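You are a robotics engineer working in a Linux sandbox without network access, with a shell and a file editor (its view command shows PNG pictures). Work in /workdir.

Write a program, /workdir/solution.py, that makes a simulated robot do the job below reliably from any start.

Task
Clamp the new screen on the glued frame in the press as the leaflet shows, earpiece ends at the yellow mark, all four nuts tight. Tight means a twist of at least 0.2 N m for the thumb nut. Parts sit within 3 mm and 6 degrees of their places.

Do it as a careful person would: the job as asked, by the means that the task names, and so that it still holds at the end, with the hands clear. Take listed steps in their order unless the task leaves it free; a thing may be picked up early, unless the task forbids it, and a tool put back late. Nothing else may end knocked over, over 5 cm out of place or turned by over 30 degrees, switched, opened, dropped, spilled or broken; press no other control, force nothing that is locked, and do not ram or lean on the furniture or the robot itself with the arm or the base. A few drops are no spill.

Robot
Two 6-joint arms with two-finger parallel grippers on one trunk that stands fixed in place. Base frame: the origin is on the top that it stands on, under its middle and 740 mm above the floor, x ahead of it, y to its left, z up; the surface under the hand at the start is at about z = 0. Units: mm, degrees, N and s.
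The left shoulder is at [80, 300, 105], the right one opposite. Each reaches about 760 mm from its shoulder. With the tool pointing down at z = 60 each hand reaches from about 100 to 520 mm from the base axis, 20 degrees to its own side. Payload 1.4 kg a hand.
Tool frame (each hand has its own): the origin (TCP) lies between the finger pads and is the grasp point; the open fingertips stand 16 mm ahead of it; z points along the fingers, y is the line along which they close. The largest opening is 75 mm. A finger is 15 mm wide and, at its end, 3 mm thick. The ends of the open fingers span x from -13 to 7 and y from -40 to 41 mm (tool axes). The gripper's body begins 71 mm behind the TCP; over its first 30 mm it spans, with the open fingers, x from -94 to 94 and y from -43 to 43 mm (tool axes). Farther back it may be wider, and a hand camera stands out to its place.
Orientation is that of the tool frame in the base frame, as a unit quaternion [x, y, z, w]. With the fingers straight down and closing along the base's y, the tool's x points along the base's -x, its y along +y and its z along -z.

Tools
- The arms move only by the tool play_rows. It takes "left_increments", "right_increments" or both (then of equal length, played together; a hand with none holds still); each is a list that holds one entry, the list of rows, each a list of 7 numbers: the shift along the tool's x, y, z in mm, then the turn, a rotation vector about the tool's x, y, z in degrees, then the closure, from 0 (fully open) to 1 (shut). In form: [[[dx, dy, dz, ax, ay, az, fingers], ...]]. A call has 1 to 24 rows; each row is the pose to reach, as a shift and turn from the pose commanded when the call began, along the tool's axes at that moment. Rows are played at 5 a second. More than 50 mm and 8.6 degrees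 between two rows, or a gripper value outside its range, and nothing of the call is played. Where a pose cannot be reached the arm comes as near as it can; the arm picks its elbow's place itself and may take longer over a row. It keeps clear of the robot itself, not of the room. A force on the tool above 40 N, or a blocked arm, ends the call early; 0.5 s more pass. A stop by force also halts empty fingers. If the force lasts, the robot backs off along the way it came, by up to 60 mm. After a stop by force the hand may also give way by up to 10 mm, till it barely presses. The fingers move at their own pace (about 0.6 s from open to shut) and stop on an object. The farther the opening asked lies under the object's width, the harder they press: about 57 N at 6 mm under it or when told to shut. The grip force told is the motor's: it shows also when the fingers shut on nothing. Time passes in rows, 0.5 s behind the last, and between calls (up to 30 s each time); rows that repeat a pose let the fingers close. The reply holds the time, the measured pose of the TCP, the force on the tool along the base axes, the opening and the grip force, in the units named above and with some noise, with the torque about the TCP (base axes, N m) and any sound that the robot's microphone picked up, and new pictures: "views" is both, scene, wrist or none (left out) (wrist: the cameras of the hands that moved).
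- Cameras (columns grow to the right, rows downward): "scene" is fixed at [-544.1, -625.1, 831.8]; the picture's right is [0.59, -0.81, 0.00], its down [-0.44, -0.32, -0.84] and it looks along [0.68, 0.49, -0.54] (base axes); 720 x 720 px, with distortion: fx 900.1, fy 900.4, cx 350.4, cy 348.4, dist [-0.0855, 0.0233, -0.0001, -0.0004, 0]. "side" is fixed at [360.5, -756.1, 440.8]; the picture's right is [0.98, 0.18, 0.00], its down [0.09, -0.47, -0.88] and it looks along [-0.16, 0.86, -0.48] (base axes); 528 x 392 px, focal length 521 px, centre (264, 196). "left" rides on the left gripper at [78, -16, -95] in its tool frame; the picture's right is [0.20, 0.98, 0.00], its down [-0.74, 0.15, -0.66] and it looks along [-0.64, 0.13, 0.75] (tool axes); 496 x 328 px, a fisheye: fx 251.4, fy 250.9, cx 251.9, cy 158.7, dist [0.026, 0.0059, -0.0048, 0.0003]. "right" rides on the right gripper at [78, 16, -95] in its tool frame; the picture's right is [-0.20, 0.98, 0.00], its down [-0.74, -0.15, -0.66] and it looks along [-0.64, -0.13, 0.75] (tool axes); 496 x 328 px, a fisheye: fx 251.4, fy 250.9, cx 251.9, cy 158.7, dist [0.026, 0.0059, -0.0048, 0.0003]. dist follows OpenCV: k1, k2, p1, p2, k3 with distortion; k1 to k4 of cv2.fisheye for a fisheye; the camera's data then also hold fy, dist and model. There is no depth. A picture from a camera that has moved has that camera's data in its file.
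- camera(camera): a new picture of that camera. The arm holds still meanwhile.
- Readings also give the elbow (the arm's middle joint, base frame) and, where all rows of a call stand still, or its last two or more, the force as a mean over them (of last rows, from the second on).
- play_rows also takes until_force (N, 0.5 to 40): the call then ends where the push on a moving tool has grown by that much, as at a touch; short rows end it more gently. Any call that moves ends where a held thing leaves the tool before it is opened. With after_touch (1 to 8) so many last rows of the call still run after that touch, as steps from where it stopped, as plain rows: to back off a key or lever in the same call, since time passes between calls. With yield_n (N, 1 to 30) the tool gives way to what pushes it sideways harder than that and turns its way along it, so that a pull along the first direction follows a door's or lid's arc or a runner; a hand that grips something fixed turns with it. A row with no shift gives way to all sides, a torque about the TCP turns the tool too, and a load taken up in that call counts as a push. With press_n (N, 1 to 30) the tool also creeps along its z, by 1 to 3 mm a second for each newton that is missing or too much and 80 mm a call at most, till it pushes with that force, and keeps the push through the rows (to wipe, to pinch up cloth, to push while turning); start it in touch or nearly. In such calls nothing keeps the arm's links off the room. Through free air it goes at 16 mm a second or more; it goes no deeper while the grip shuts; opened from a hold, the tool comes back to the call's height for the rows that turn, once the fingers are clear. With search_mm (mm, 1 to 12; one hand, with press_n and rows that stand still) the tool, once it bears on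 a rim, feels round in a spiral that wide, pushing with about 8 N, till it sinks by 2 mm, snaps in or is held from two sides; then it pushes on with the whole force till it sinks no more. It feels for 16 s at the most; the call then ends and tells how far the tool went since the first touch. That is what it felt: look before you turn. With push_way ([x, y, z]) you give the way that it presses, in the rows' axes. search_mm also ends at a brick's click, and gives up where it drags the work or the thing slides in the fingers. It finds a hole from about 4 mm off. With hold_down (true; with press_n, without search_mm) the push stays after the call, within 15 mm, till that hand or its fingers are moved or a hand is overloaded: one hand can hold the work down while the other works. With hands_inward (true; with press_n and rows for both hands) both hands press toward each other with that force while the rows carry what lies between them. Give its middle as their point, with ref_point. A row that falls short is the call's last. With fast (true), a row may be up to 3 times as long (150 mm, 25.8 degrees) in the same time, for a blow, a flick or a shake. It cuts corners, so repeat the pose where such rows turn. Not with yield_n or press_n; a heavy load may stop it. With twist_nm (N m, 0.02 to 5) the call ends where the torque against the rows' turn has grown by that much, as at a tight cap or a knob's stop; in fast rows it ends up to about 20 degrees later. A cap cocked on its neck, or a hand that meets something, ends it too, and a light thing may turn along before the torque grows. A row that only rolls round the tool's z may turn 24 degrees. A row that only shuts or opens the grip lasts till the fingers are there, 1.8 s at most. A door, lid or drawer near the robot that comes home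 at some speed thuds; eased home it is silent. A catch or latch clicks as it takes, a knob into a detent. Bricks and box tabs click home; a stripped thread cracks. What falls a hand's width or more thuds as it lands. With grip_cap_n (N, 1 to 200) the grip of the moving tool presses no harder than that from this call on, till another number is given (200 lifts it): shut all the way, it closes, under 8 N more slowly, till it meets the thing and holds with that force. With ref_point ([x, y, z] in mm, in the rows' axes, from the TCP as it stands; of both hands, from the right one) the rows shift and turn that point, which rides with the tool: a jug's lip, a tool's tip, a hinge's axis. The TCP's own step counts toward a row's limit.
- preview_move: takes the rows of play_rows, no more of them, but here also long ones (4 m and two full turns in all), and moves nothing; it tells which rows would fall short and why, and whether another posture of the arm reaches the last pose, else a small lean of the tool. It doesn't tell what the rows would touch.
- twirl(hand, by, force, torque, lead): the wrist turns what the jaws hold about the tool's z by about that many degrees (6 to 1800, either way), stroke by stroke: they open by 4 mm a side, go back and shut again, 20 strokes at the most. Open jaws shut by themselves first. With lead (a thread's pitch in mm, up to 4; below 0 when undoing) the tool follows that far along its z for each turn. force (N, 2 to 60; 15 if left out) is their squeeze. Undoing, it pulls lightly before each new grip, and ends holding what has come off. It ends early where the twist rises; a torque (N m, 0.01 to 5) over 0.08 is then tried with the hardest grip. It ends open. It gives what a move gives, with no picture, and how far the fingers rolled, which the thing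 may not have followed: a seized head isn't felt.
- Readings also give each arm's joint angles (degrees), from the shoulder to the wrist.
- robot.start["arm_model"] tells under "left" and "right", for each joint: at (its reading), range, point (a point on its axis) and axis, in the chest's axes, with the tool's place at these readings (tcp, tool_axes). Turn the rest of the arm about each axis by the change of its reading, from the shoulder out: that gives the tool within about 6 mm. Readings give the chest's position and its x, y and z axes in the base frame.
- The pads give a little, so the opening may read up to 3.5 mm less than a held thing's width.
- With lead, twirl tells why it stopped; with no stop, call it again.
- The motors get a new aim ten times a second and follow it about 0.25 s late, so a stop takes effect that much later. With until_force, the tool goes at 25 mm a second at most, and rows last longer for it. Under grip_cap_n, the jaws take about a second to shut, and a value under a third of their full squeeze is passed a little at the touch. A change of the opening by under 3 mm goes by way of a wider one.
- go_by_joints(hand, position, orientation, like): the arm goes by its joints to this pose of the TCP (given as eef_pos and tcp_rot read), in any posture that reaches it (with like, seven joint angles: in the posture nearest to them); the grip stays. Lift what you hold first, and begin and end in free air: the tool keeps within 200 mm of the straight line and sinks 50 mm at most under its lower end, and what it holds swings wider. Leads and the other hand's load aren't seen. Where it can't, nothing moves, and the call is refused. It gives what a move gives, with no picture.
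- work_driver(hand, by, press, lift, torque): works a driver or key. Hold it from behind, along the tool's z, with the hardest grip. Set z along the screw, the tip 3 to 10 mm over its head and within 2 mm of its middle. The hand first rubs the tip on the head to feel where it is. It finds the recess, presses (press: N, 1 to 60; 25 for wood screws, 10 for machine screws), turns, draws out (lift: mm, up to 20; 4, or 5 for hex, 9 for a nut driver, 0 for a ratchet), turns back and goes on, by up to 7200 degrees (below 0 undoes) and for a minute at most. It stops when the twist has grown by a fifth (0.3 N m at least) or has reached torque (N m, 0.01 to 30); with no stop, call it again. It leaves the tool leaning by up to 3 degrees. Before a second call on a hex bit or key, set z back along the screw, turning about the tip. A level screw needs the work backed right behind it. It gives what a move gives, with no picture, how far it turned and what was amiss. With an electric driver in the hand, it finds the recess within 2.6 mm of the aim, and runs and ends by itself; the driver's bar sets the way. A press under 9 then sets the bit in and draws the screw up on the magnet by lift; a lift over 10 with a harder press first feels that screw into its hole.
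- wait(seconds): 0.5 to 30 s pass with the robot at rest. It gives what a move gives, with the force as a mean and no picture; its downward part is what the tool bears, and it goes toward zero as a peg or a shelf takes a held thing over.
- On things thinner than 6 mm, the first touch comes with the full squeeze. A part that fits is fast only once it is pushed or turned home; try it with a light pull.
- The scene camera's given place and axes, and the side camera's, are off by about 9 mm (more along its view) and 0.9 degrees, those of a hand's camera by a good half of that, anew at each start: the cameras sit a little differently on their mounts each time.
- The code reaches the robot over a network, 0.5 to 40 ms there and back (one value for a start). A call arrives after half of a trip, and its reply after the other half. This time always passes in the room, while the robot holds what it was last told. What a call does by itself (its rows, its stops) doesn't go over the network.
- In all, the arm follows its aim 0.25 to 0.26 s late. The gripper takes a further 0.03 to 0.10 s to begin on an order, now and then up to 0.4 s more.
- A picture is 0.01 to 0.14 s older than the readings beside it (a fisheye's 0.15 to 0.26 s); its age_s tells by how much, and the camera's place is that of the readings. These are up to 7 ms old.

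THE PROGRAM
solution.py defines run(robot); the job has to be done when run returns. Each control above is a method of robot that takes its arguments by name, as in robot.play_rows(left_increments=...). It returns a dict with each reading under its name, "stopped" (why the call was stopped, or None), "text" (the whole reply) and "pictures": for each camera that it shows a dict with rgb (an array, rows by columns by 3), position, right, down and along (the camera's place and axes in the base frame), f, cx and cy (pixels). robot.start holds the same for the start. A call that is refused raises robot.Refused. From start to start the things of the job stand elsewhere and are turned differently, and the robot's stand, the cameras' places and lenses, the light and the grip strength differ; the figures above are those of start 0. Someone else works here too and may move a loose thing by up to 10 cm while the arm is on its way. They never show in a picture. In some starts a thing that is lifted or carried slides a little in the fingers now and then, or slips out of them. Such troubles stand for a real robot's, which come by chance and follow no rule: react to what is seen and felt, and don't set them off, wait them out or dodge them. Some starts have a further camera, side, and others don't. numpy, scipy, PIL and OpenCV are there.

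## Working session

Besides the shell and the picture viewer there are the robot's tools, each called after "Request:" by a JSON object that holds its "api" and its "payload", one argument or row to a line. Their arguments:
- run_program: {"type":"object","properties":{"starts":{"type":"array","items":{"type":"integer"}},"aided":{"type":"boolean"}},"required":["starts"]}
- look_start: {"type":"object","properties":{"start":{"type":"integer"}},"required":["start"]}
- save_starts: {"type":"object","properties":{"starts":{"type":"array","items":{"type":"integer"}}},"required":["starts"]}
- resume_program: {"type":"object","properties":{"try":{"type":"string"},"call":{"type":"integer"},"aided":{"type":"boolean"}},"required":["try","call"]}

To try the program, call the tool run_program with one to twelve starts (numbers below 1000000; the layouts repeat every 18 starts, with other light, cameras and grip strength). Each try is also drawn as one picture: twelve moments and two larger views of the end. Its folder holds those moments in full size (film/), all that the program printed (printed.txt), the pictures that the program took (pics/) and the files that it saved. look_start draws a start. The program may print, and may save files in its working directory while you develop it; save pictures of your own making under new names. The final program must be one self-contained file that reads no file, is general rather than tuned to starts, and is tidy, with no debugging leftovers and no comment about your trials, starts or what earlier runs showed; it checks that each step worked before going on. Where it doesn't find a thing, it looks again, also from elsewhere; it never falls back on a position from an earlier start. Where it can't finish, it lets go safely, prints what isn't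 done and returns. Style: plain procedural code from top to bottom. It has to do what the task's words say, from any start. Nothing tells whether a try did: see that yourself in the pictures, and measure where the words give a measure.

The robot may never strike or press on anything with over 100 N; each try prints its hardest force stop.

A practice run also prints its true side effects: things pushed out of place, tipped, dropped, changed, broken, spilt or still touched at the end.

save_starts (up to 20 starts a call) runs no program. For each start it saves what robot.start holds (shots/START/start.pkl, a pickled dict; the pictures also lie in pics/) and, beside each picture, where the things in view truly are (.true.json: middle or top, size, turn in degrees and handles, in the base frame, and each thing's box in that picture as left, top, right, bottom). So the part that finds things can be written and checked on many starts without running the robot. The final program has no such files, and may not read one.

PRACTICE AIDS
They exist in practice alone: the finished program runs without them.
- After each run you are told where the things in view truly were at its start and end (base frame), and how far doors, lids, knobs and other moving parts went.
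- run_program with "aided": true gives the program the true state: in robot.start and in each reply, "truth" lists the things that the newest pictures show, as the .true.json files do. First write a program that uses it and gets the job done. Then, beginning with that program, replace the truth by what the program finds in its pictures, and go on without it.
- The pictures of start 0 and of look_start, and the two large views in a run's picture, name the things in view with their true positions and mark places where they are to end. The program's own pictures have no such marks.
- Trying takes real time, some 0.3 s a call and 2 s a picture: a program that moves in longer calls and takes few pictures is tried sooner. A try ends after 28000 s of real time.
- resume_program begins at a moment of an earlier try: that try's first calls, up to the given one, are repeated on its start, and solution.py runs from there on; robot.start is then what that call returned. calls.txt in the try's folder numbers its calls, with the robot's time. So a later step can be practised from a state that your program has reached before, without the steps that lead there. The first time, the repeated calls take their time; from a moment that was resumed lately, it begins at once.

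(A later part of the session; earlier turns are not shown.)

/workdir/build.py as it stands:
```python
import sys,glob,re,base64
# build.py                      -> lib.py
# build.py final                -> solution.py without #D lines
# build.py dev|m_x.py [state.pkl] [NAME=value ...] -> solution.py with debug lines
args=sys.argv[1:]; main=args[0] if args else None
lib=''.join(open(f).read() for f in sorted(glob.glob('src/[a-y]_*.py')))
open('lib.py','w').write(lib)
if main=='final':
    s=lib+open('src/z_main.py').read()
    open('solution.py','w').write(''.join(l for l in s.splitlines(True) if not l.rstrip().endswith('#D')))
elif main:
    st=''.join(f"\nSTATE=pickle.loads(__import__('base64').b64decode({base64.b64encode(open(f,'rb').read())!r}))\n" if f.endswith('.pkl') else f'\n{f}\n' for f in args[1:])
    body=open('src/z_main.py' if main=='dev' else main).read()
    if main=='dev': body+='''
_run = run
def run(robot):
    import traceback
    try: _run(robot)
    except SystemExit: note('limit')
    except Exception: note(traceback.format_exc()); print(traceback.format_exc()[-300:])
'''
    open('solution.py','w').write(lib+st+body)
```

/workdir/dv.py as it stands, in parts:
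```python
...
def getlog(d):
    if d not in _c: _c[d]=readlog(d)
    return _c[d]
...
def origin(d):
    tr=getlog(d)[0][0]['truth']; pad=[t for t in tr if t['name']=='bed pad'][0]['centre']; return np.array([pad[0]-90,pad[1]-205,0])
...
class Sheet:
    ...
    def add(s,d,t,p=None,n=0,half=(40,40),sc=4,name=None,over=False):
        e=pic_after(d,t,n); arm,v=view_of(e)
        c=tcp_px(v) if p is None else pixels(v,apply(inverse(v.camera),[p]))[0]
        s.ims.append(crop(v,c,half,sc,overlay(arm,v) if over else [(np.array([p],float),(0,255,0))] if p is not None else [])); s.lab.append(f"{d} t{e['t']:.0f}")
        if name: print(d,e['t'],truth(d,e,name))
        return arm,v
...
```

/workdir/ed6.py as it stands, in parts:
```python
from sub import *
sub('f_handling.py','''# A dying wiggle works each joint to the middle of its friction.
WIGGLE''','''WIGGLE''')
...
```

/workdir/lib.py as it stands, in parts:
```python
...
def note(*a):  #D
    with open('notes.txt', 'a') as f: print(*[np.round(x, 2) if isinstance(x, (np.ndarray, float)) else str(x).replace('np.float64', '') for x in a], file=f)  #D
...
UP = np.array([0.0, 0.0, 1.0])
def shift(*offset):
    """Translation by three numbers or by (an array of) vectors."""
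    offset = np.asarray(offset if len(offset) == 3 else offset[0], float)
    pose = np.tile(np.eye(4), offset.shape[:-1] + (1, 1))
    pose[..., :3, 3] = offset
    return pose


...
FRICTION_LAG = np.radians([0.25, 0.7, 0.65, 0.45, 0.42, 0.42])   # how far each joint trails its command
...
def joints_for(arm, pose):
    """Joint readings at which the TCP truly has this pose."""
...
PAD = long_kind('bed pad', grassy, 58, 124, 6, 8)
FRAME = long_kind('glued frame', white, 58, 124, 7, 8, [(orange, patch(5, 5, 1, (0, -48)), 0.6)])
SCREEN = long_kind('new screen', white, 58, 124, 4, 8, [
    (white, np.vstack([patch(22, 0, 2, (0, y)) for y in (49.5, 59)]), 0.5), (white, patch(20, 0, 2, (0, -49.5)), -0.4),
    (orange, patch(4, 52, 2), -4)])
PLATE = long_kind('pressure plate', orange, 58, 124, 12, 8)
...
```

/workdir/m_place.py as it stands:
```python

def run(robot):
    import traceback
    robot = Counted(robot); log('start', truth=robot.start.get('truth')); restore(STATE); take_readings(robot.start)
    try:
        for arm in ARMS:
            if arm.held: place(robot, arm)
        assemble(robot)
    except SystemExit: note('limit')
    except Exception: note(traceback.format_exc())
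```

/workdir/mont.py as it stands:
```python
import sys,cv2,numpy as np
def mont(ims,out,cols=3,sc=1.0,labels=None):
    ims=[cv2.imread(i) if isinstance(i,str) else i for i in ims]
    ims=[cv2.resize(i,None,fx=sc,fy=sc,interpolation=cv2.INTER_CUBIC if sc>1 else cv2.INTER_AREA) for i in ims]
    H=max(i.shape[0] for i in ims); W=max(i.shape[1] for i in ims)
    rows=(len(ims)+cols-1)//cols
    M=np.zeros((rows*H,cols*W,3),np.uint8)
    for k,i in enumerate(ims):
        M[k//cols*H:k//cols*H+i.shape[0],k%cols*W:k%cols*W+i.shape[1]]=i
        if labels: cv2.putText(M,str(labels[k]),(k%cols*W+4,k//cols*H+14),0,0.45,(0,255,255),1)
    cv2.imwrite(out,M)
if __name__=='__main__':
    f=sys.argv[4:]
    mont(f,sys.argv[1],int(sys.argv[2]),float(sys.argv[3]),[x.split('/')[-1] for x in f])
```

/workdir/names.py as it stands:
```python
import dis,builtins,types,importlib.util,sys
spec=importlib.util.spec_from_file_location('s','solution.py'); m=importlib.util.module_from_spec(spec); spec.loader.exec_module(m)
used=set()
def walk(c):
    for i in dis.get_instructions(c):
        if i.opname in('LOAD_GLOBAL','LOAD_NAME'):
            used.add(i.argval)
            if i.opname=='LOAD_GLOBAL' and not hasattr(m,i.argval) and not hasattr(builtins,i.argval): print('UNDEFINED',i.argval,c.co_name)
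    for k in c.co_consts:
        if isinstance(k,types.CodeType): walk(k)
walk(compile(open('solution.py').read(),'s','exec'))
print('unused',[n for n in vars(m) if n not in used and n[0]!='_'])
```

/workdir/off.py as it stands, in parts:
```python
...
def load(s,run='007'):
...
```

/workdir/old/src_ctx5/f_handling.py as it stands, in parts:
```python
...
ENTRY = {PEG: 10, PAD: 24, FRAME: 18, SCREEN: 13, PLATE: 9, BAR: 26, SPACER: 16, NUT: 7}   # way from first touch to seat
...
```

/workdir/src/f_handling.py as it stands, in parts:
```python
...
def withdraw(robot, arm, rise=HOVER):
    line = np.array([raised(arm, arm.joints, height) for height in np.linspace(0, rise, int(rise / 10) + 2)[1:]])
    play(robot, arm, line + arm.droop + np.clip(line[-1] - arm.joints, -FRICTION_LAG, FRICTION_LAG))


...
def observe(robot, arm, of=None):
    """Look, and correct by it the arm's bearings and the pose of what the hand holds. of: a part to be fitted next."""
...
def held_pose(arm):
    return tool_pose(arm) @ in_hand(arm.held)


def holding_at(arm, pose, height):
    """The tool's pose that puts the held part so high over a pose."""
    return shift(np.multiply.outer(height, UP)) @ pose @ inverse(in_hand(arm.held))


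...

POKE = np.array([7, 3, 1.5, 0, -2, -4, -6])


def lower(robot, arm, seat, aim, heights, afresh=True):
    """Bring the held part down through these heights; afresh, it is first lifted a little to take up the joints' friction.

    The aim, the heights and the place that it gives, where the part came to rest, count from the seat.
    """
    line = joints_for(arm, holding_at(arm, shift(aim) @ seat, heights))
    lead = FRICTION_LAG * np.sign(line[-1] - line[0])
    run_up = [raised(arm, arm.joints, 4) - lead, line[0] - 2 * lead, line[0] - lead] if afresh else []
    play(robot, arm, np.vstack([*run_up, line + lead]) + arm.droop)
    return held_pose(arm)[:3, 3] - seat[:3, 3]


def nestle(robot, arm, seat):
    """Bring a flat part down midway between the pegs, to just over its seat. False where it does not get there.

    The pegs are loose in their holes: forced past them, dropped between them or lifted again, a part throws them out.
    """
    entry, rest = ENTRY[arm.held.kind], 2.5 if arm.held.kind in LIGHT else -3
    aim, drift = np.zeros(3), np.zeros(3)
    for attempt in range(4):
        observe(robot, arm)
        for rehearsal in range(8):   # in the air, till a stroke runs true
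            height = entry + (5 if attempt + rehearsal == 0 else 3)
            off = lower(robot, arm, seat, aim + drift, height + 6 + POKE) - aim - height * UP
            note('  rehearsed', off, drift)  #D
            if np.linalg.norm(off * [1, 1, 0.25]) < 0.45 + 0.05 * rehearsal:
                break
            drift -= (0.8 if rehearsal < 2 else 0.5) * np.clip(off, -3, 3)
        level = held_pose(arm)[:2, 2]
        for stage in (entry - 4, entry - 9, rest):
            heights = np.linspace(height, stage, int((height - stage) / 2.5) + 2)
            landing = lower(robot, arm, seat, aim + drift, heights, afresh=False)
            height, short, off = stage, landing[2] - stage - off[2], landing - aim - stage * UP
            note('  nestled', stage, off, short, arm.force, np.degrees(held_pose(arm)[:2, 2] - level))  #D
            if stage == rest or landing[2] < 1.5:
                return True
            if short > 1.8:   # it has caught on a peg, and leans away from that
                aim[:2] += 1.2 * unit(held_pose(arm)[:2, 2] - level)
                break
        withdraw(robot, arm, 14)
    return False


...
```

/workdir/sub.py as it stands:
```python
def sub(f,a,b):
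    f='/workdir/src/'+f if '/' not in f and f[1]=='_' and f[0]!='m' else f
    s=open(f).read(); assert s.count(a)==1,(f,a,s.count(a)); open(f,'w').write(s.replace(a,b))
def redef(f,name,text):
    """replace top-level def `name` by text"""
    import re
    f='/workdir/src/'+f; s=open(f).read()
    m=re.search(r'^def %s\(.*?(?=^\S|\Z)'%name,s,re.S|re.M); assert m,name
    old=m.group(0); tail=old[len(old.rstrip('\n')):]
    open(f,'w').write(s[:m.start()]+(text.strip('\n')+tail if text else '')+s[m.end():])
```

```bash
cd /workdir; python - <<'E'
from dv import *
L,P=getlog('028_start2'); prev=None; held=None
for e in L:
    if e['tag']=='pic': held=e['held']
    if e['tag']=='play':
        if prev is not None and held and abs(e['T'][1,3])<30 and e['T'][2,3]<90 and held[0]!='bed pad':
            print(round(e['t']),e['h'][0],e['T'][:3,3].round(1),'dcmd',np.degrees(e['cmd']-prev['cmd']).round(2),'dq',np.degrees(e['q']-prev['q']).round(2),'lag',np.degrees(e['cmd']-e['q']).round(2))
        prev=e
E
```

```text
502 l [-0.5  5.6 75.3] dcmd [-0.16  0.04  3.21 -3.33 -0.05 -0.02] dq [-0.26  0.47  4.06 -3.7  -0.44  0.07] lag [-0.17 -0.46 -0.16 -0.11  0.   -0.3 ]
505 l [-1.1  4.6 75.8] dcmd [-0.12 -0.25 -0.09 -0.01 -0.03 -0.14] dq [-0.21 -0.15  0.11 -0.13 -0.1  -0.22] lag [-0.09 -0.55 -0.37  0.    0.07 -0.22]
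507 l [-0.6  3.7 76.7] dcmd [ 0.01 -0.1  -0.17  0.04  0.01 -0.01] dq [-0.06  0.08 -0.31  0.1   0.02 -0.15] lag [-0.02 -0.74 -0.23 -0.05  0.06 -0.08]
507 l [-0.6  3.7 76.7] dcmd [0. 0. 0. 0. 0. 0.] dq [0. 0. 0. 0. 0. 0.] lag [-0.02 -0.74 -0.23 -0.05  0.06 -0.08]
510 l [-0.9  3.1 71.5] dcmd [-0.26  0.76  2.1  -2.18 -0.42 -0.39] dq [-0.17 -0.28  1.34 -1.59 -0.15 -0.29] lag [-0.11  0.3   0.53 -0.64 -0.21 -0.18]
513 l [ 0.3  2.8 68. ] dcmd [ 0.13  0.13  0.54 -0.64  0.86  0.13] dq [ 0.09  0.35  0.28 -0.57  0.13  0.33] lag [-0.06  0.08  0.79 -0.71  0.52 -0.38]
515 l [-0.8  4.2 68.9] dcmd [ 0.1  -0.15  0.23 -0.06  0.01  0.1 ] dq [ 0.15 -0.36  0.32  0.07  0.11 -0.1 ] lag [-0.11  0.29  0.7  -0.83  0.42 -0.18]
518 l [ 0.1  3.8 67.8] dcmd [ 0.01  0.1  -0.04 -0.06  0.    0.01] dq [ 0.03  0.14  0.04 -0.29  0.04  0.1 ] lag [-0.12  0.26  0.61 -0.6   0.39 -0.27]
519 l [ 0.   6.1 59.7] dcmd [ 0.5   0.2   1.31 -1.5   0.   -0.  ] dq [ 0.27  0.08  1.74 -1.69 -0.02 -0.04] lag [ 0.11  0.38  0.17 -0.42  0.41 -0.22]
520 l [ 0.4  5.9 55.9] dcmd [ 0.    0.17  0.9  -1.06  0.    0.84] dq [ 0.05  0.1   0.72 -0.86  0.15  0.45] lag [ 0.06  0.45  0.35 -0.62  0.26  0.17]
522 l [ 1.8  5.  49.8] dcmd [ 0.01  0.25  1.13 -1.37  0.01  0.  ] dq [-0.    0.49  0.7  -1.3   0.02 -0.01] lag [ 0.07  0.21  0.79 -0.69  0.25  0.18]
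523 l [ 2.2  4.9 49.4] dcmd [0. 0. 0. 0. 0. 0.] dq [-0.03  0.08 -0.02 -0.09 -0.11 -0.03] lag [ 0.1   0.13  0.81 -0.6   0.36  0.21]
546 l [ 0.8  3.  76.7] dcmd [-0.11 -0.15  4.42 -4.43 -0.09  0.03] dq [-0.32  0.83  4.04 -4.39 -0.45 -0.22] lag [-0.11 -0.25  0.28 -0.09 -0.18 -0.18]
547 l [ 0.7  3.  76.7] dcmd [0. 0. 0. 0. 0. 0.] dq [-0.06  0.07 -0.09  0.11 -0.13 -0.06] lag [-0.05 -0.33  0.38 -0.2  -0.05 -0.12]
549 l [-1.4  3.  65.7] dcmd [-0.26  0.75  2.62 -2.45  0.31 -0.61] dq [-0.08  0.09  2.35 -2.1   0.05 -0.47] lag [-0.23  0.33  0.64 -0.55  0.21 -0.26]
552 l [-0.6  2.6 65.8] dcmd [ 0.11  0.25 -0.27  0.04  0.01  0.11] dq [ 0.01  0.08 -0.15 -0.03  0.02  0.17] lag [-0.14  0.5   0.52 -0.48  0.19 -0.32]
554 l [-0.4  3.  64.7] dcmd [ 0.1   0.07 -0.07  0.01  0.01  0.1 ] dq [ 0.06  0.15  0.04 -0.07 -0.02 -0.1 ] lag [-0.1   0.42  0.42 -0.4   0.22 -0.13]
557 l [-0.1  4.4 66.2] dcmd [ 0.03  0.04 -0.16  0.13  0.    0.03] dq [ 0.05 -0.31  0.16 -0.02 -0.32 -0.04] lag [-0.12  0.77  0.1  -0.25  0.54 -0.06]
559 l [ 0.3  2.8 65.2] dcmd [-0.06  0.1  -0.09 -0.02 -0.   -0.06] dq [-0.11  0.43 -0.43  0.13  0.09 -0.03] lag [-0.08  0.44  0.43 -0.4   0.44 -0.1 ]
561 l [ 0.1  3.  59.5] dcmd [-0.    0.16  1.36 -1.51  0.   -0.  ] dq [ 0.01  0.08  1.18 -1.26  0.    0.01] lag [-0.08  0.52  0.61 -0.65  0.45 -0.11]
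562 l [-0.5  3.4 55. ] dcmd [-0.    0.14  0.93 -1.07  0.   -0.  ] dq [-0.01  0.07  0.94 -0.9  -0.02 -0.09] lag [-0.07  0.59  0.61 -0.82  0.47 -0.02]
563 l [-0.6  3.4 54.7] dcmd [-0.    0.05  0.27 -0.32  0.   -0.  ] dq [-0.01 -0.01  0.07 -0.05 -0.   -0.01] lag [-0.06  0.64  0.82 -1.08  0.47 -0.01]
564 l [-1.   3.2 53.2] dcmd [0. 0. 0. 0. 0. 0.] dq [ 0.09  0.08  0.22 -0.23  0.34 -0.07] lag [-0.16  0.57  0.6  -0.85  0.14  0.06]
608 r [-1.6 -6.8 81.3] dcmd [ 0.01 -1.88  8.52 -6.7  -0.26  0.06] dq [ 0.1  -0.64  8.78 -7.08 -0.    0.  ] lag [ 0.11 -0.84 -0.99 -0.24 -0.42  0.08]
609 r [-1.6 -6.8 81.3] dcmd [0. 0. 0. 0. 0. 0.] dq [0. 0. 0. 0. 0. 0.] lag [ 0.11 -0.84 -0.99 -0.24 -0.42  0.08]
612 r [-2.3 -6.1 73.4] dcmd [ 0.28 -0.48  2.13 -2.32  0.77  0.37] dq [ 0.17  0.05  1.47 -1.67  0.4   0.12] lag [ 0.22 -1.37 -0.33 -0.9  -0.05  0.33]
614 r [-1.6 -4.7 70.4] dcmd [-0.15  0.41 -0.02 -0.34 -0.05 -0.15] dq [-0.07  0.41  0.01 -0.4  -0.42 -0.25] lag [ 0.13 -1.37 -0.36 -0.83  0.31  0.43]
616 r [ 0.4 -6.6 69.8] dcmd [-0.2   0.09 -0.1   0.07 -0.07 -0.2 ] dq [-0.24 -0.16  0.41 -0.29  0.17 -0.1 ] lag [ 0.18 -1.12 -0.87 -0.47  0.06  0.33]
619 r [-0.2 -6.5 68.9] dcmd [ 0.04  0.04 -0.1   0.04  0.01  0.04] dq [ 0.02  0.03  0.13 -0.06 -0.08  0.11] lag [ 0.19 -1.11 -1.09 -0.36  0.16  0.26]
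622 r [ 1.2 -5.  78.1] dcmd [ 0.01  0.12 -0.34  0.22  0.    0.01] dq [ 0.07  0.34 -2.62  1.84  0.23 -0.15] lag [ 0.13 -1.33  1.19 -1.99 -0.06  0.42]
624 r [ 0.  -6.4 67.4] dcmd [ 0.01 -0.31  0.88 -0.58  0.    0.01] dq [-0.08  0.02  2.28 -1.62 -0.25  0.1 ] lag [ 0.23 -1.66 -0.21 -0.95  0.19  0.33]
627 r [-1.  -6.5 69.1] dcmd [ 0.01  0.11 -0.49  0.38  0.01  0.01] dq [ 0.04 -0.21 -0.    0.22 -0.13 -0.1 ] lag [ 0.2  -1.33 -0.7  -0.79  0.32  0.45]
629 r [ 1.1 -5.2 74.7] dcmd [-0.03  0.23 -0.5   0.28 -0.01 -0.03] dq [ 0.01  0.7  -2.49  1.6   0.21 -0.17] lag [ 0.16 -1.81  1.29 -2.11  0.1   0.59]
630 r [ 0.2 -5.6 61.6] dcmd [ 0.02 -0.4   2.64 -2.24 -0.84  0.02] dq [-0.02 -0.38  3.64 -3.09 -0.19  0.32] lag [ 0.21 -1.83  0.29 -1.26 -0.55  0.29]
632 r [-0.2 -5.3 57.3] dcmd [ 0.01 -0.06  1.25 -1.18 -0.    0.01] dq [ 0.06 -0.26  1.46 -1.34  0.   -0.  ] lag [ 0.16 -1.63  0.08 -1.1  -0.55  0.3 ]
633 r [ 0.1 -6.3 56.7] dcmd [-0.16  1.63 -0.08  1.1   0.55 -0.3 ] dq [-0.11 -0.16  0.42 -0.22 -0.04 -0.1 ] lag [ 0.11  0.16 -0.42  0.22  0.04  0.1 ]
634 r [ 0.1 -6.3 56.5] dcmd [0. 0. 0. 0. 0. 0.] dq [ 0.04  0.01  0.01 -0.02  0.15  0.1 ] lag [ 0.06  0.15 -0.43  0.24 -0.12  0.01]
```

```bash
cd /workdir; python - <<'E'
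from dv import *
L,P=getlog('028_start2'); o=np.array([390,100,0])
for e in L:
    if e['tag']=='play' and 608<e['t']<634:
        print(round(e['t'],1),e['T'][:3,3].round(1),e['F'],e['M'],[((np.array(t['centre'])-o).tolist(),t['tilt']) for t in e['truth'] if 'plate' in t['name']],[l for l in e['text'].splitlines() if ':' not in l[:24] and 'allow' not in l])
E
```

```text
608.1 [-1.6 -6.8 81.3] [ 0.9  1.9 -1.2] [-0.01 -0.02 -0.04] [([-3.0, -1.0, 68.0], 0)] []
608.8 [-1.6 -6.8 81.3] [ 1.4  0.4 -2.7] [ 0.   -0.04  0.  ] [([-3.0, -1.0, 68.0], 0)] []
611.5 [-2.3 -6.1 73.4] [ 1.4  1.9 -1.7] [-0.03  0.06 -0.01] [([-1.0, -1.0, 61.0], 0)] []
614.0 [-1.6 -4.7 70.4] [ 2.8  3.3 -0.4] [-0.01  0.02  0.03] [([-1.0, 0.0, 58.0], 0)] []
616.5 [ 0.4 -6.6 69.8] [ 3.6  2.9 -0.9] [-0.02  0.01  0.01] [([0.0, -2.0, 57.0], 0)] []
619.1 [-0.2 -6.5 68.9] [ 2.2  2.3 -1.7] [0.   0.04 0.01] [([0.0, -1.0, 57.0], 0)] []
621.6 [ 1.2 -5.  78.1] [ 0.9  1.4 -2. ] [0.01 0.02 0.04] [([2.0, 0.0, 66.0], 0)] []
624.1 [ 0.  -6.4 67.4] [ 1.8  1.1 -0.3] [-0.03  0.02  0.04] [([0.0, -1.0, 55.0], 0)] []
626.6 [-1.  -6.5 69.1] [ 0.5  0.5 -1.4] [-0.02  0.01  0.  ] [([0.0, -2.0, 57.0], 0)] []
629.2 [ 1.1 -5.2 74.7] [ 1.3  0.7 -1.4] [-0.01  0.02  0.01] [([2.0, 0.0, 62.0], 0)] []
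630.5 [ 0.2 -5.6 61.6] [ 2.4  1.2 -0.5] [-0.03  0.03  0.02] [([0.0, -1.0, 49.0], 0)] []
631.9 [-0.2 -5.3 57.3] [ 1.3  1.2 -2.1] [-0.01 -0.01  0.01] [([0.0, -1.0, 45.0], 0)] []
632.6 [ 0.1 -6.3 56.7] [ 1.7 -0.1  0.1] [-0.08 -0.03  0.04] [([0.0, -1.0, 45.0], 0)] []
633.7 [ 0.1 -6.3 56.5] [ 0.5 -0.7  0.2] [ 0.01 -0.03  0.  ] [([0.0, -1.0, 45.0], 0)] []
```

```bash
cd /workdir; python - <<'E'
from sub import *
sub('f_handling.py','''    line = joints_for(arm, holding_at(arm, shift(aim) @ seat, heights))
    lead = FRICTION_LAG * np.sign(line[-1] - line[0])
''','''    above, *line = joints_for(arm, holding_at(arm, shift(aim) @ seat, np.append(heights[0] + 10, heights)))
    lead = FRICTION_LAG * np.sign(line[0] - above + 7e-4)   # a joint that hardly moves is always led the same way
''')
E
python build.py m_place.py v/s2.pkl MOST=10
```

```text
(no output)
```

Request:
{"api": "resume_program", "payload": {
  "try": "023_start2",
  "call": 240,
  "aided": true
}}

```text
start 2: the program ran to its end; ended at 616 s after 94 calls; force stops 0; side effects: none; picture: runs/029_start2/film.png
truly, at the start (base frame, mm): bed pad middle [480.0, 305.0, 18.0], turned -90.0 degrees; glued frame middle [390.0, 305.0, 19.0], turned -90.0 degrees; new screen middle [300.0, 305.0, 17.0], turned -90.0 degrees; pressure plate middle [478.0, -115.0, 14.0], turned -90.0 degrees; stop peg middle [402.0, -275.0, 25.0], turned 153.0 degrees; stop peg middle [497.0, 144.0, 25.0], turned -36.0 degrees; stop peg middle [376.0, -171.0, 25.0], turned 6.0 degrees; stop peg middle [365.0, -346.0, 17.0], turned 24.0 degrees; stop peg middle [474.0, -278.0, 25.0], turned -171.0 degrees; stop peg middle [448.0, -241.0, 25.0], turned -113.0 degrees; clamp bar middle [178.0, 55.0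, 5.0], turned -42.0 degrees; clamp bar middle [390.0, 455.0, 13.0], turned -90.0 degrees; nylon spacer middle [610.0, -146.0, 5.0], turned -148.0 degrees; nylon spacer middle [266.0, -222.0, 13.0], turned 52.0 degrees; nylon spacer middle [245.0, -46.0, 7.0], turned -91.0 degrees; nylon spacer middle [224.0, -86.0, 5.0], turned -142.0 degrees
truly, at the end (base frame, mm): bed pad middle [390.0, 99.0, 27.0], turned 90.0 degrees; glued frame middle [389.0, 100.0, 33.0], turned -90.0 degrees; new screen middle [389.0, 99.0, 37.0], turned -90.0 degrees; pressure plate middle [391.0, 99.0, 45.0], turned -90.0 degrees; stop peg middle [426.0, 48.0, 31.0], turned 103.0 degrees; stop peg middle [390.0, 168.0, 31.0], turned -7.0 degrees; stop peg middle [354.0, 48.0, 31.0], turned 56.0 degrees; stop peg middle [390.0, 31.0, 31.0], turned -34.0 degrees; stop peg middle [426.0, 152.0, 31.0], turned -148.0 degrees; stop peg middle [354.0, 152.0, 31.0], turned -81.0 degrees; clamp bar middle [178.0, 55.0, 5.0], turned -42.0 degrees; clamp bar middle [390.0, 455.0, 13.0], turned -90.0 degrees; nylon spacer middle [610.0, -146.0, 5.0], turned -148.0 degrees; nylon spacer middle [266.0, -222.0, 13.0], turned 52.0 degrees; nylon spacer middle [245.0, -46.0, 7.0], turned -91.0 degrees; nylon spacer middle [224.0, -86.0, 5.0], turned -142.0 degrees
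```

```bash
cd /workdir; grep "rehearsed\|nestled\|sits\|SETB\|Error\|^[a-z]" runs/029_start2/notes.txt | cut -c1-120; python fin.py 029_start2 2>&1 | tail -1
```

```text
  rehearsed [-0.92  0.58  1.24] [0. 0. 0.]
  rehearsed [ 0.29 -0.51  1.74] [ 0.73 -0.46 -0.99]
  rehearsed [ 0.22 -0.26 -1.29] [ 0.5  -0.05 -2.39]
  nestled 20 [0.34 0.57 0.2 ] 1.49 [ 0.8 -1.   0.5] [ 0.06 -0.24]
  nestled 15 [ 0.41  0.54 -0.42] -0.62 [ 0.1 -0.1  0.1] [ 0.05 -0.24]
  nestled 2.5 [0.16 0.44 0.52] 0.94 [0.5 0.7 0.2] [ 0.04 -0.23]
  sits [-0.19 -0.44  0.65] [ 0.13  0.43 -0.26] 0.82 145 1.0
glued frame left [  0.13 205.32  18.5 ] 1.0 True 1.55
  rehearsed [ 0.35 -0.1  -0.09] [0. 0. 0.]
  nestled 14 [ 0.36 -0.35  0.  ] 0.09 [-0.2 -0.5 -0.2] [-0.    0.01]
  nestled 9 [-0.4   0.74 -0.47] -0.47 [0.  0.2 0.1] [ 0.16 -0.15]
  nestled 2.5 [-0.28  0.46 -0.01] 0.45 [-1.6 -0.8 -0.9] [-0.01  0.02]
  sits [-1.12 -0.49  0.75] [ 0.34 -0.28 -0.11] 0.84 139 0.93
new screen left [-90.32 205.03  17.  ] 1.0 True 3.5
  rehearsed [-0.83  1.01 -2.83] [0. 0. 0.]
  rehearsed [-0.41 -0.03 -0.17] [ 0.66 -0.81  2.26]
  nestled 9 [-0.61  0.22 -0.15] 0.02 [ 0.8 -0.3  0.9] [-0.08  0.08]
  nestled 4 [-0.05 -0.21  1.28] 1.42 [ 0.2 -0.1  0.4] [-0.17  0.16]
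  nestled 2.5 [ 0.05 -0.11  2.68] 1.4 [-0.2 -0.8  1.7] [-0.17  0.16]
  sits [-1.05  0.2   0.34] [-0.77 -0.2  -0.26] 0.94 147 0.86
pressure plate right [  89.23 -214.91   14.  ] 1.0 True 4.48
  rehearsed [-0.92  0.66 -0.48] [0. 0. 0.]
  rehearsed [-0.78  0.87  0.43] [ 0.74 -0.53  0.39]
  rehearsed [0.9  0.14 0.23] [ 1.36 -1.22  0.04]
  rehearsed [-0.28 -0.54 -0.05] [ 0.91 -1.29 -0.07]
  rehearsed [ 0.57 -0.14 -0.16] [ 1.05 -1.02 -0.05]
  nestled 5 [ 0.73 -0.68  0.15] 0.31 [ 3.6  3.4 -1.2] [-0.08 -0.08]
  nestled 0 [ 0.27  0.08 -0.37] -0.52 [ 2.7  2.4 -1.2] [-0.1  -0.09]
  sits [ 0.36 -1.09 -0.55] [ 0.22 -0.18  0.18] 0.82 141 1.0
limit
     {}
```

```bash
cd /workdir; python - <<'E'
from dv import *
for d in ('028_start2','029_start2'):
  L,P=getlog(d); o=np.array([390,100,0])
  for e in L:
    if e['tag']=='play' and e['h']=='left' and e['T'][2,3]<62 and abs(e['T'][1,3])<20:
        s=[(t['name'].split()[-1],(np.array(t['centre'])-o).astype(int).tolist(),t['tilt']) for t in e['truth'] if abs(t['centre'][1]-100)<80 and abs(t['centre'][0]-390)<50 and ('peg' not in t['name'] or t['tilt'])]
        if any('screen' in x[0] for x in s): print(round(e['t'],1),e['T'][:3,3].round(1),e['w'],e['F'],s[1:])
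E
python - <<'E'
import json,glob
f=glob.glob('/workdir/shots/*/pics/*scene*.true.json')[0]
for t in json.load(open(f)) if isinstance(json.load(open(f)),list) else json.load(open(f))['things']:
    if 'screen' in t['name'] or 'frame' in t['name']: print(t)
E
```

```text
560.7 [ 0.1  3.  59.5] 56.8 [ 0.2 -0.2 -0.3] [('frame', [1, 0, 34], 0), ('screen', [0, 0, 46], 0)]
562.1 [-0.5  3.4 55. ] 56.8 [0.2 0.1 1.9] [('frame', [1, 0, 34], 0), ('screen', [0, 1, 42], 0)]
563.0 [-0.6  3.4 54.7] 56.8 [0.8 0.2 2.9] [('frame', [1, 0, 33], 0), ('screen', [0, 1, 42], 0)]
564.1 [-1.   3.2 53.2] 65.1 [ 1.2  0.1 -0.1] [('frame', [0, -1, 34], 0), ('screen', [-1, -1, 37], 0)]
545.9 [-0.4  2.8 58.3] 56.7 [ 0.8 -0.3  0.9] [('frame', [-1, 0, 34], 0), ('screen', [-1, -1, 45], 0)]
547.2 [ 0.1  2.4 54.7] 56.7 [ 0.2 -0.1  0.4] [('frame', [-1, 0, 34], 0), ('screen', [-1, -1, 42], 0)]
548.2 [ 0.2  2.5 54.6] 56.7 [-0.2 -0.8  1.7] [('frame', [-1, 0, 33], 0), ('screen', [-1, -1, 42], 0)]
549.5 [-0.4  2.8 53.7] 64.8 [ 0.8 -0.9  1.6] [('frame', [-1, 0, 34], 0), ('screen', [-1, -1, 37], 0)]
{'name': 'glued frame', 'centre': [340.0, 305.0, 19.0], 'size': [124.0, 58.0, 7.0], 'yaw': -90.0, 'tilt': 0, 'foot_top_z': [15.0, 22.0], 'box': [133, 262, 213, 312]}
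{'name': 'new screen', 'centre': [250.0, 305.0, 17.0], 'size': [124.0, 58.0, 4.0], 'yaw': -90.0, 'tilt': 0, 'foot_top_z': [15.0, 19.0], 'box': [94, 295, 175, 346]}
```

```bash
cd /workdir; python - <<'E'
from sub import *
redef('f_handling.py','nestle','''def nestle(robot, arm, seat):
    """Bring a flat part down midway between the pegs, to where it is let go. False where it does not get there.

    The pegs are loose in their holes: a part that is forced or dropped past them, or lifted again, throws them out.
    """
    stages, aim, drift = STAGES[arm.held.kind], np.zeros(3), np.zeros(3)
    for _ in range(4):
        observe(robot, arm)
        for rehearsal in range(8):   # in the air, till a stroke runs true
            off = lower(robot, arm, seat, aim + drift, stages[0] + 6 + POKE) - aim - stages[0] * UP
            note('  rehearsed', off, drift)  #D
            if np.linalg.norm(off * [1, 1, 0.25]) < 0.45 + 0.05 * rehearsal:
                break
            drift -= (0.8 if rehearsal < 2 else 0.5) * np.clip(off, -3, 3)
        level = held_pose(arm)[:2, 2]
        for start, end in zip(stages, stages[1:]):
            landing = lower(robot, arm, seat, aim + drift, np.linspace(start, end, int((start - end) / 2.5) + 2), afresh=False)
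            lean = held_pose(arm)[:2, 2] - level
            note('  nestled', end, landing - aim - end * UP, arm.force, np.degrees(lean))  #D
            if end == stages[-1] and landing[2] < ENTRY[arm.held.kind] - 3:
                return True
            if landing[2] > end + 3 or np.linalg.norm(lean) > 0.012:   # it has caught on a peg, and leans away from that
                aim[:2] += np.clip(100 * lean, -1.2, 1.2)
                break
        withdraw(robot, arm, 14)
    return False
''')
sub('f_handling.py','''POKE = np.array([7, 3, 1.5, 0, -2, -4, -6])
''','''POKE = np.array([7, 3, 1.5, 0, -2, -4, -6])
# The heights over its seat by which a flat part comes down. The fingertips that hold the screen must stay off the glue.
STAGES = {PAD: (28, 20, 15, 2.5), FRAME: (22, 14, 9, 3), SCREEN: (17, 10, 7), PLATE: (13, 5, -3)}
''')
E
python build.py; python names.py | head -3; grep -n "SETBACK\|^thumb\|^spacer\|close fit" runs/023_start28/notes.txt | sed -n '/spacer/,$p' | cut -c1-120 | head -70
```

```text
unused ['prepare', 'MOST', 'run']
330:spacer right [ -97.66 -272.6    12.5 ] 1.0 True 0.56
334:  close fit [0.79 0.03 0.  ] ((0.65), (0.59), (1.0))
352:spacer right [-122.04  -30.35   12.5 ] 1.0 True 0.81
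355:  close fit [0.15 0.05 0.  ] ((0.68), (0.78), (1.0))
375:spacer right [ -78.28 -178.94   12.5 ] 1.0 True 1.05
378:  close fit [ 0.41 -0.06  0.  ] ((0.82), (0.63), (1.0))
399:spacer right [  79.7  -438.24    4.5 ] 1.0 True 2.17
402:  close fit [0. 0. 0.] ((0.0), (0.0), (1.0))
403:SETBACK the spacer is not where it was
428:spacer right [   9.19 -409.28    4.5 ] 1.0 True 1.91
431:  close fit [ 1.19 -0.4   0.  ] ((0.63), (0.79), (1.0))
453:thumb nut right [-150.43 -200.31   12.5 ] 0.71 True 1.65
456:  close fit [-2.39  0.31 -0.73] ((0.33), (0.65), (0.71))
457:SETBACK the thumb nut is not where it was
485:thumb nut right [-144.92 -145.4    11.71] 0.72 True 3.07
488:  close fit [ 6.25 -1.63 -2.43] ((0.61), (1.0), (0.71))
509:thumb nut right [ -78.25 -378.79   10.  ] 1.0 True 5.21
512:  close fit [-0.61  1.21  8.  ] ((0.81), (0.88), (1.0))
531:thumb nut left [-235.7  -215.01   10.  ] 1.0 True 6.56
535:  close fit [ 3.4  -0.13  0.  ] ((0.79), (0.92), (1.0))
556:thumb nut right [-151.21 -199.94   11.87] 0.72 False 10.0
560:  close fit [ 3.24 -1.32 -1.87] ((0.67), (0.66), (1.0))
725:  close fit [-1.92 -0.99  0.  ] ((0.33), (0.46), (1.0))
726:SETBACK the thumb nut is not where it was
751:thumb nut right [-201.19   -2.91   11.32] 0.71 True 1.74
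754:  close fit [ 0.16  1.4  -0.55] ((0.39), (0.92), (0.7))
755:SETBACK the thumb nut is not where it was
780:thumb nut right [-201.82   -2.09   10.  ] 1.0 True 1.74
783:  close fit [0.13 7.53 0.  ] ((0.32), (0.5), (1.0))
784:SETBACK the thumb nut is not where it was
809:thumb nut left [ 49.85 527.47  12.77] 0.7 True 4.5
812:  close fit [ 3.57  6.04 -2.77] ((0.14), (0.18), (1.0))
813:SETBACK the thumb nut is not where it was
838:SETBACK no thumb nut is to be seen
862:thumb nut right [-202.23   -1.97   10.  ] 1.0 True 1.74
865:  close fit [0.43 6.99 0.  ] ((0.35), (0.48), (1.0))
866:SETBACK the thumb nut is not where it was
891:SETBACK no thumb nut is to be seen
```

```bash
cd /workdir; sed -n '/^def colour_match/,$p' src/d_parts.py | grep -v "#D$"
```

```text
def colour_match(kind, pose, views):
    """How well the colours in the views fit a part at this pose, from about 0 to 1."""
    def mean(cue, points_for):
        total, count = np.sum([mean_colour(cue, apply(pose, points_for(view)), view) for view in views], 0)
        return total / max(count, 6)

    def drawn_in(view):
        points, _ = sample_line(outline(kind.body, (inverse(pose) @ view.camera)[:3, 3]), 2)
        return points * (1 - 2.5 / np.abs(kind.body).max(0))

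    def stem(view):
        return ring(0.7, -16, count=6 * int((inverse(pose) @ view.camera)[2, 3] < -16))

    if kind is PEG:   # its stem is not red, which tells the way it points when it lies
        return mean(crimson, drawn_in) - mean(crimson, stem)
    if kind is SPACER:
        return max((mean(white, drawn_in) + mean(pale, drawn_in)) / 2, 0.6 * mean(white, lambda view: kind.marks[0][1]))
    if kind.symmetric:
        return mean(kind.cue, drawn_in)
    return sum(weight * mean(cue, lambda view: points) for cue, points, weight in kind.marks)


def views_of(point, views, most):
    """The nearest views that show this point."""
    seen = []
    for view in views:
        local = apply(inverse(view.camera), point + np.vstack([np.eye(3), -np.eye(3)]) * 6)
        seen.append((np.linalg.norm(local[0]) / (in_mask(view.free, pixels(view, local)).mean() + 1e-6), len(seen)))
    return [views[k] for distance, k in sorted(seen)[:most] if distance < min(600, 1.7 * min(seen)[0])]


def resting_poses(kind, place, heading, floor):
    """Ways in which a part may lie at a place, as (pose, spread for the fit, head start in the score)."""
    under = patch(kind.width / 2, kind.length / 2, 0)
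    under = apply(turn('z', heading), under[np.linalg.norm(under, axis=1) < (kind.width / 2 + 4 if kind.round else 999)])
    heights = height_at(floor, under[:, :2] + place)
    levels = set(heights[np.linalg.norm(under, axis=1) < 7].tolist()) if kind.round else {heights.max()}
    ways = [(shift(*place, level + kind.foot) @ turn('z', heading), [8, 8, 1.2, 0.01, 0.01, 0.15], 0.08) for level in levels]
    for level in levels if kind.round else []:
        for angle in np.arange(4 if kind is SPACER else 8) * np.pi / 4:
            lean = turn('z', angle) @ turn('y', np.radians(45 if kind is NUT else 90))
            pose = shift(*place, level - apply(lean, kind.solid)[:, 2].min()) @ lean
            ways.append((pose, [8, 8, 1.2, 0.01, 0.03 if kind is PEG else 0.015, 0.5], 0))
    if kind not in (PEG, NUT) and np.ptp(heights) > 3:
        # Over a step it may lean: the lowest plane that clears the floor under it, for a few middles of weight.
        angle, rise = (a.ravel() for a in np.meshgrid(np.arange(48) * np.pi / 24, np.tan(np.radians(np.arange(2, 46, 2)))))
        slopes = np.stack([np.cos(angle), np.sin(angle)], 1) * rise[:, None]
        lifts = (heights - slopes @ under[:, :2].T).max(1)
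        for k in {np.argmin(lifts + slopes @ middle[:2]) for middle in ring(4, 0, count=4)}:
            lean = turn('z', angle[k]) @ turn('y', -np.arctan(rise[k])) @ turn('z', heading - angle[k])
            if rise[k] > 0.05:
                ways.append((shift(*place, lifts[k] + kind.foot) @ lean,
                             [5, 5, 2, 0.2, 0.2, 0.1] if kind.round else [8, 8, 2, 0.03, 0.08, 0.15], 0.02))
    if not kind.symmetric:
        ways += [(pose @ turn('z', np.pi), spread, bonus) for pose, spread, bonus in ways]
    return ways


def fit_part(kind, pose, spread, views, reaches):
    """Fit a part to views; spread is along and about level axes that have the part's heading."""
    frame = shift(pose[:3, 3]) @ turn('z', heading_of(pose))
    lean = inverse(frame) @ pose

    def edges(view, transform):
        return [(apply(lean, points), directions @ lean[:3, :3].T, cue, clear)
                for points, directions, cue, clear in part_edges(kind, view, transform @ lean)]

    fit = fit_pose(frame, spread, views, lambda view, poses: inverse(view.camera) @ poses, edges, reaches,
                   0.8 if len(views) > 1 else 0.05)
    fit.kind, fit.pose = kind, fit.pose @ lean
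    fit.colour = colour_match(kind, fit.pose, views)
    return fit


def along_sight(point, height, view):
    """A point moved to another height along the line on which a view sees it."""
    sight = point - view.camera[:3, 3]
    return np.append((point + sight * (height - point[2]) / min(sight[2], -0.6 * np.linalg.norm(sight)))[:2], height)


def best_fit(kind, point, heading, views, floor, reaches=(7, 5, 3, 2)):
    """The part as it lies where its middle seems to be at this point, or None."""
    def attempt(pose, spread, bonus):
        fit = fit_part(kind, pose, spread, views, reaches)
        fit.merit, fit.spread = fit.score + 0.3 * fit.colour + bonus, spread
        if abs(fit.pose[2, 2]) > 0.997 and abs(fit.pose[2, 3] - pose[2, 3]) < 3:
            fit.pose = shift(along_sight(fit.pose[:3, 3], pose[2, 3], views[0])) @ turn('z', heading_of(fit.pose))
        return fit

    views = views_of(point, views, 3)
    if not views:
        return None
    ways = resting_poses(kind, point[:2], heading, floor)
    for pose, _, _ in ways if kind.round else []:
        pose[:3, 3] = along_sight(point, pose[2, 3], views[0])
    fit = max((attempt(*way) for way in ways), key=lambda fit: fit.merit)
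    if kind is PEG and abs(fit.pose[2, 2]) < 0.5:   # it may lie the other way round
        ends = [attempt(fit.pose @ shift(0, 0, slip) @ turn('y', np.pi), fit.spread, 0) for slip in (-6, 0, 6)]
        fit = max([fit] + ends, key=lambda fit: fit.merit)
    return fit


def top_view(views, cues, lift, floor, grid):
    """How strongly each colour shows, over all views, at a given height above each cell of a grid."""
    points = np.dstack([grid, height_at(floor, grid) + lift]).astype(np.float32)
    totals, weights = {cue: np.zeros(grid.shape[:2], np.float32) for cue in cues}, 1e-3
    for view in views:
        local = points @ view.camera[:3, :3] - view.camera[:3, 3] @ view.camera[:3, :3]
        spots = pixels(view, local).astype(np.float32)
        mask = view.free.copy()
        blank_out(view, mask, apply(inverse(view.camera) @ TABLE.leaflet, LEAFLET), 2)
        weight = cv2.remap(mask.astype(np.float32), spots, None, cv2.INTER_NEAREST) * ramp(-np.linalg.norm(local, axis=2), -600, -200) ** 2
        for cue in cues:
            totals[cue] += weight * cv2.remap(cue(view.rgb).astype(np.float32), spots, None, cv2.INTER_LINEAR)
        weights = weights + weight
    return {cue: (total / weights).astype(np.float32) for cue, total in totals.items()}


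def likely_places(kind, colours, grid, cell):
    """Places and headings where the top view looks like this kind of part, the best first."""
    headings = np.radians(np.arange(0, 1 if kind.round else 180 if kind.symmetric else 360, 6))
    half = int((kind.length / 2 + 24) / cell)
    scores = []
    for heading in headings:
        stencils = {cue: np.zeros((2 * half + 1, 2 * half + 1), np.float32) for cue, _, _ in kind.marks}
        for cue, points, weight in kind.marks:
            cells = np.round(apply(turn('z', heading), points)[:, :2] / cell).astype(int) + half
            np.add.at(stencils[cue], tuple(cells.T), weight / len(points))
        scores.append(sum(cv2.filter2D(colours[cue], -1, stencil, borderType=cv2.BORDER_CONSTANT)
                          for cue, stencil in stencils.items()))
    best, chosen, places = np.max(scores, 0), np.argmax(scores, 0), []
    while best.max() > 0.25 and len(places) < (12 if kind.round else 4 if kind.symmetric else 8):
        spot = np.unravel_index(np.argmax(best), best.shape)
        places.append((grid[spot], headings[chosen[spot]], float(best[spot])))
        across = apply(turn('z', -places[-1][1]), np.dstack([grid - grid[spot], 0 * best]))
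        best[(np.abs(across[..., 0]) < 0.8 * kind.width + 8) & (np.abs(across[..., 1]) < 0.8 * kind.length + 8)] = 0
    return places


def overlaps(part, other):
    """Whether the middle of a part lies in another, seen from above."""
    hull = cv2.convexHull(solid(other)[:, :2].astype(np.float32))
    return cv2.pointPolygonTest(hull, part.pose[:2, 3].tolist(), True) > -4


def free_goals(kind):
    """The places in the press that still lack a part of this kind."""
    return [goal for goal in kind.goals if not any(part.pose is goal for part in TABLE.placed)]


def find_parts(views):
    """List anew the loose parts that the views show."""
    cell, floor, found, kinds, TABLE.loose = 3.0, floor_map(), [], [kind for kind in KINDS if free_goals(kind)], []
    grid = np.stack(np.meshgrid(np.arange(-430, 330, cell), np.arange(-650, 590, cell), indexing='ij'), -1)
    colours = top_view(views, {mark[0] for kind in kinds if kind is not PEG for mark in kind.marks}, 10, floor, grid)
    if PEG in kinds:
        colours.update(top_view(views, [crimson], 17, floor, grid))
    for kind in kinds:
        for place, heading, likeness in likely_places(kind, colours, grid, cell):
            fit = best_fit(kind, np.append(place, height_at(floor, place) + (17 if kind is PEG else 10)), heading, views, floor)
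            if fit and fit.score > 0.45 and fit.colour > 0.45:
                fit.merit += 0.5 * min(likeness, 0.9) + (0 if kind.round else 0.3)
                fit.merit -= 0.3 * sum(other.kind is kind and overlaps(fit, other) for other in TABLE.mistaken)
                found.append(fit)
    for part in sorted(found, key=lambda fit: -fit.merit):
        known = sum(other.kind is part.kind for other in TABLE.loose)
        rivals = TABLE.loose + [other for other in TABLE.placed if other.kind is part.kind]
        if known < len(free_goals(part.kind)) and not any(overlaps(part, other) for other in rivals):
            TABLE.loose.append(part)


def find_leaflet(views):
    def edges(view, transform):
        return [(*sample_line(LEAFLET, 12, closed=False), white, True)]

    fit = fit_pose(TABLE.leaflet, [10, 15, 3, 0.02, 0.05, 0.05], views, lambda view, poses: inverse(view.camera) @ poses,
                   edges, (14, 10, 6, 4, 3), 1.0)
    TABLE.leaflet = fit.pose
    return fit
```

```bash
cd /workdir; python - <<'E'
from dv import *
d='023_start28'; L,P=getlog(d); o=origin(d); seen=set()
for e in L:
    for t in e.get('truth') or []:
        if 'nut' in t['name']:
            k=(tuple((np.array(t['centre'])-o).astype(int).tolist()),t['tilt'])
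            if k[0][2]<30 and k not in seen: seen.add(k); print(round(e.get('t') or 0),k,t['yaw'],t['size'])
T=[float(l.split()[4]) for l in open(f'runs/{d}/notes.txt') if l.startswith('== call')]
lines=open(f'runs/{d}/notes.txt').readlines()
for n in (402,456,560,725,754,783,812):
    print(n,[l.split()[4] for l in lines[:n] if l.startswith('== call')][-1])
print(''.join(l[:130].rstrip()+'\n' for l in lines[555:600] if 'bearings' not in l and 'travel' not in l))
E
```

```text
402 863.3
456 1000.0
560 1251.1
725 1251.1
754 1722.0
783 1818.3
812 1918.2
thumb nut right [-151.21 -199.94   11.87] 0.72 False 10.0
  close fit [ 3.24 -1.32 -1.87] ((0.67), (0.66), (1.0))
  settle [ 0.94  0.47 -0.72] [ 0.07  0.14 -0.03 -0.11  0.07  0.1 ]
  grip 24.8 [ 0.1 -0.2 -0.2] 46.0 tilt 14.0 True 1.82
  held 49 97 0.41 [-0.47 -0.11 -0.67  0.01 -0.4  -0.  ] slid 0.52 [ 0.52 -0.29 -2.63  0.13 -9.41 -0.03]
  goal [ 52. -38.  80.] 1.14
  held 39 98 0.34 [ 0.17 -0.06 -0.46  0.06 -0.42 -0.01] slid 0.45 [ 2.24  0.04 -4.33  0.12 -5.7  -0.06]
  settle [1.92 1.41 0.65] [ 0.09  0.46 -0.82  0.04  0.07  0.06]
  settle [-0.58  0.44  0.44] [ 0.11  0.44 -0.83  0.09  0.03  0.02]
  held 47 108 0.33 [ 0.17 -0.03 -0.74  0.02 -0.58 -0.01] slid 0.46 [ 1.97 -0.04 -3.74  0.11 -6.74 -0.05]
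  rehearsed [ 0.88  1.   -2.45]
  poke [0. 0. 0.] [-0.81  1.22 -0.47] [-0.71 -0.8  -0.  ] [1.5 0.9 4.4]
  poke [ 0.2 -0.2  0. ] [ 0.1   1.58 -0.49] [-0.22 -1.53 -0.  ] [1.7 0.2 4.1]
  poke [ 0.  -0.4  0. ] [-1.   -1.31 -0.36] [-0.16 -2.6  -0.  ] [2.3 0.8 4.5]
  poke [ 0.4 -0.2  0. ] [ 1.13  0.07 -0.36] [ 0.44 -2.06 -0.  ] [1.3 0.  3.7]
  poke [ 0.  -0.4  0. ] [ 0.1  -0.45 -0.49] [-0.   -2.22 -0.  ] [ 0.9 -0.2  3.6]
  held 49 109 0.34 [ 0.11  0.07 -1.05 -0.   -0.9  -0.  ] slid 0.5 [ 1.14 -0.06 -2.49  0.08 -8.33 -0.02]
  rehearsed [-0.33  0.25 -2.66]
  poke [-1.  0.  0.] [-0.94  0.36 -0.34] [-0.6  -2.39 -1.25] [2.4 0.4 3.8]
  poke [ 0.8 -1.4  0. ] [-0.28 -0.8  -0.49] [-0.64 -2.61 -1.25] [2.5 0.1 2.3]
  poke [ 1.2 -1.6  0. ] [ 0.32 -2.43 -0.59] [ 0.01 -2.97 -1.25] [0.9 1.2 4.3]
  poke [1.4 1.  0. ] [ 2.92 -0.29 -0.72] [ 0.54 -2.48 -1.25] [ 2.2 -0.5  2.5]
  poke [1.4 1.2 0. ] [ 2.9   0.71 -0.95] [-0.37 -1.7  -1.25] [ 1.8 -0.2  3.2]
  held 41 97 0.35 [ 0.11 -0.01 -0.33  0.03 -0.41 -0.01] slid 0.49 [ 0.75 -0.2  -1.68  0.11 -9.86 -0.03]
  rehearsed [ 1.03  0.99 -2.07]
  poke [1.2 1.2 0. ] [ 0.65  1.88 -0.58] [-1.14 -1.24 -2.5 ] [1.4 0.7 3.9]
  poke [ 1.4 -1.2  0. ] [ 0.6   0.63 -0.68] [-0.81 -1.65 -2.5 ] [2.  0.8 5.5]
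  poke [ 1.4 -1.4  0. ] [ 1.31 -1.19 -0.77] [-0.33 -2.75 -2.5 ] [1.1 0.8 4.8]
  poke [-2.2 -0.2  0. ] [-1.96 -1.83 -0.74] [-0.28 -2.88 -2.5 ] [ 1.3 -0.5  4. ]
  poke [-2.2  0.2  0. ] [-1.46 -0.49 -0.63] [-0.42 -1.9  -2.5 ] [1.7 1.  3.8]
  held 47 97 0.4 [ 0.07  0.04 -0.37  0.03 -0.4  -0.01] slid 0.48 [  0.7   -0.23  -1.45   0.12 -11.2   -0.02]
  rehearsed [-3.61  0.36 -2.81]
  poke [-2.4  1.   0. ] [-0.6  -0.15 -0.09] [ 0.11 -0.97 -3.75] [0.7 0.7 4.5]
  poke [-2.4  1.   0. ] [-0.87  0.82 -0.15] [-0.98 -0.28 -3.75] [0.9 0.5 4.9]
  poke [-2.6  0.8  0. ] [-2.61  0.8  -0.6 ] [-1.89 -0.17 -3.75] [0.9 0.2 5.7]
```

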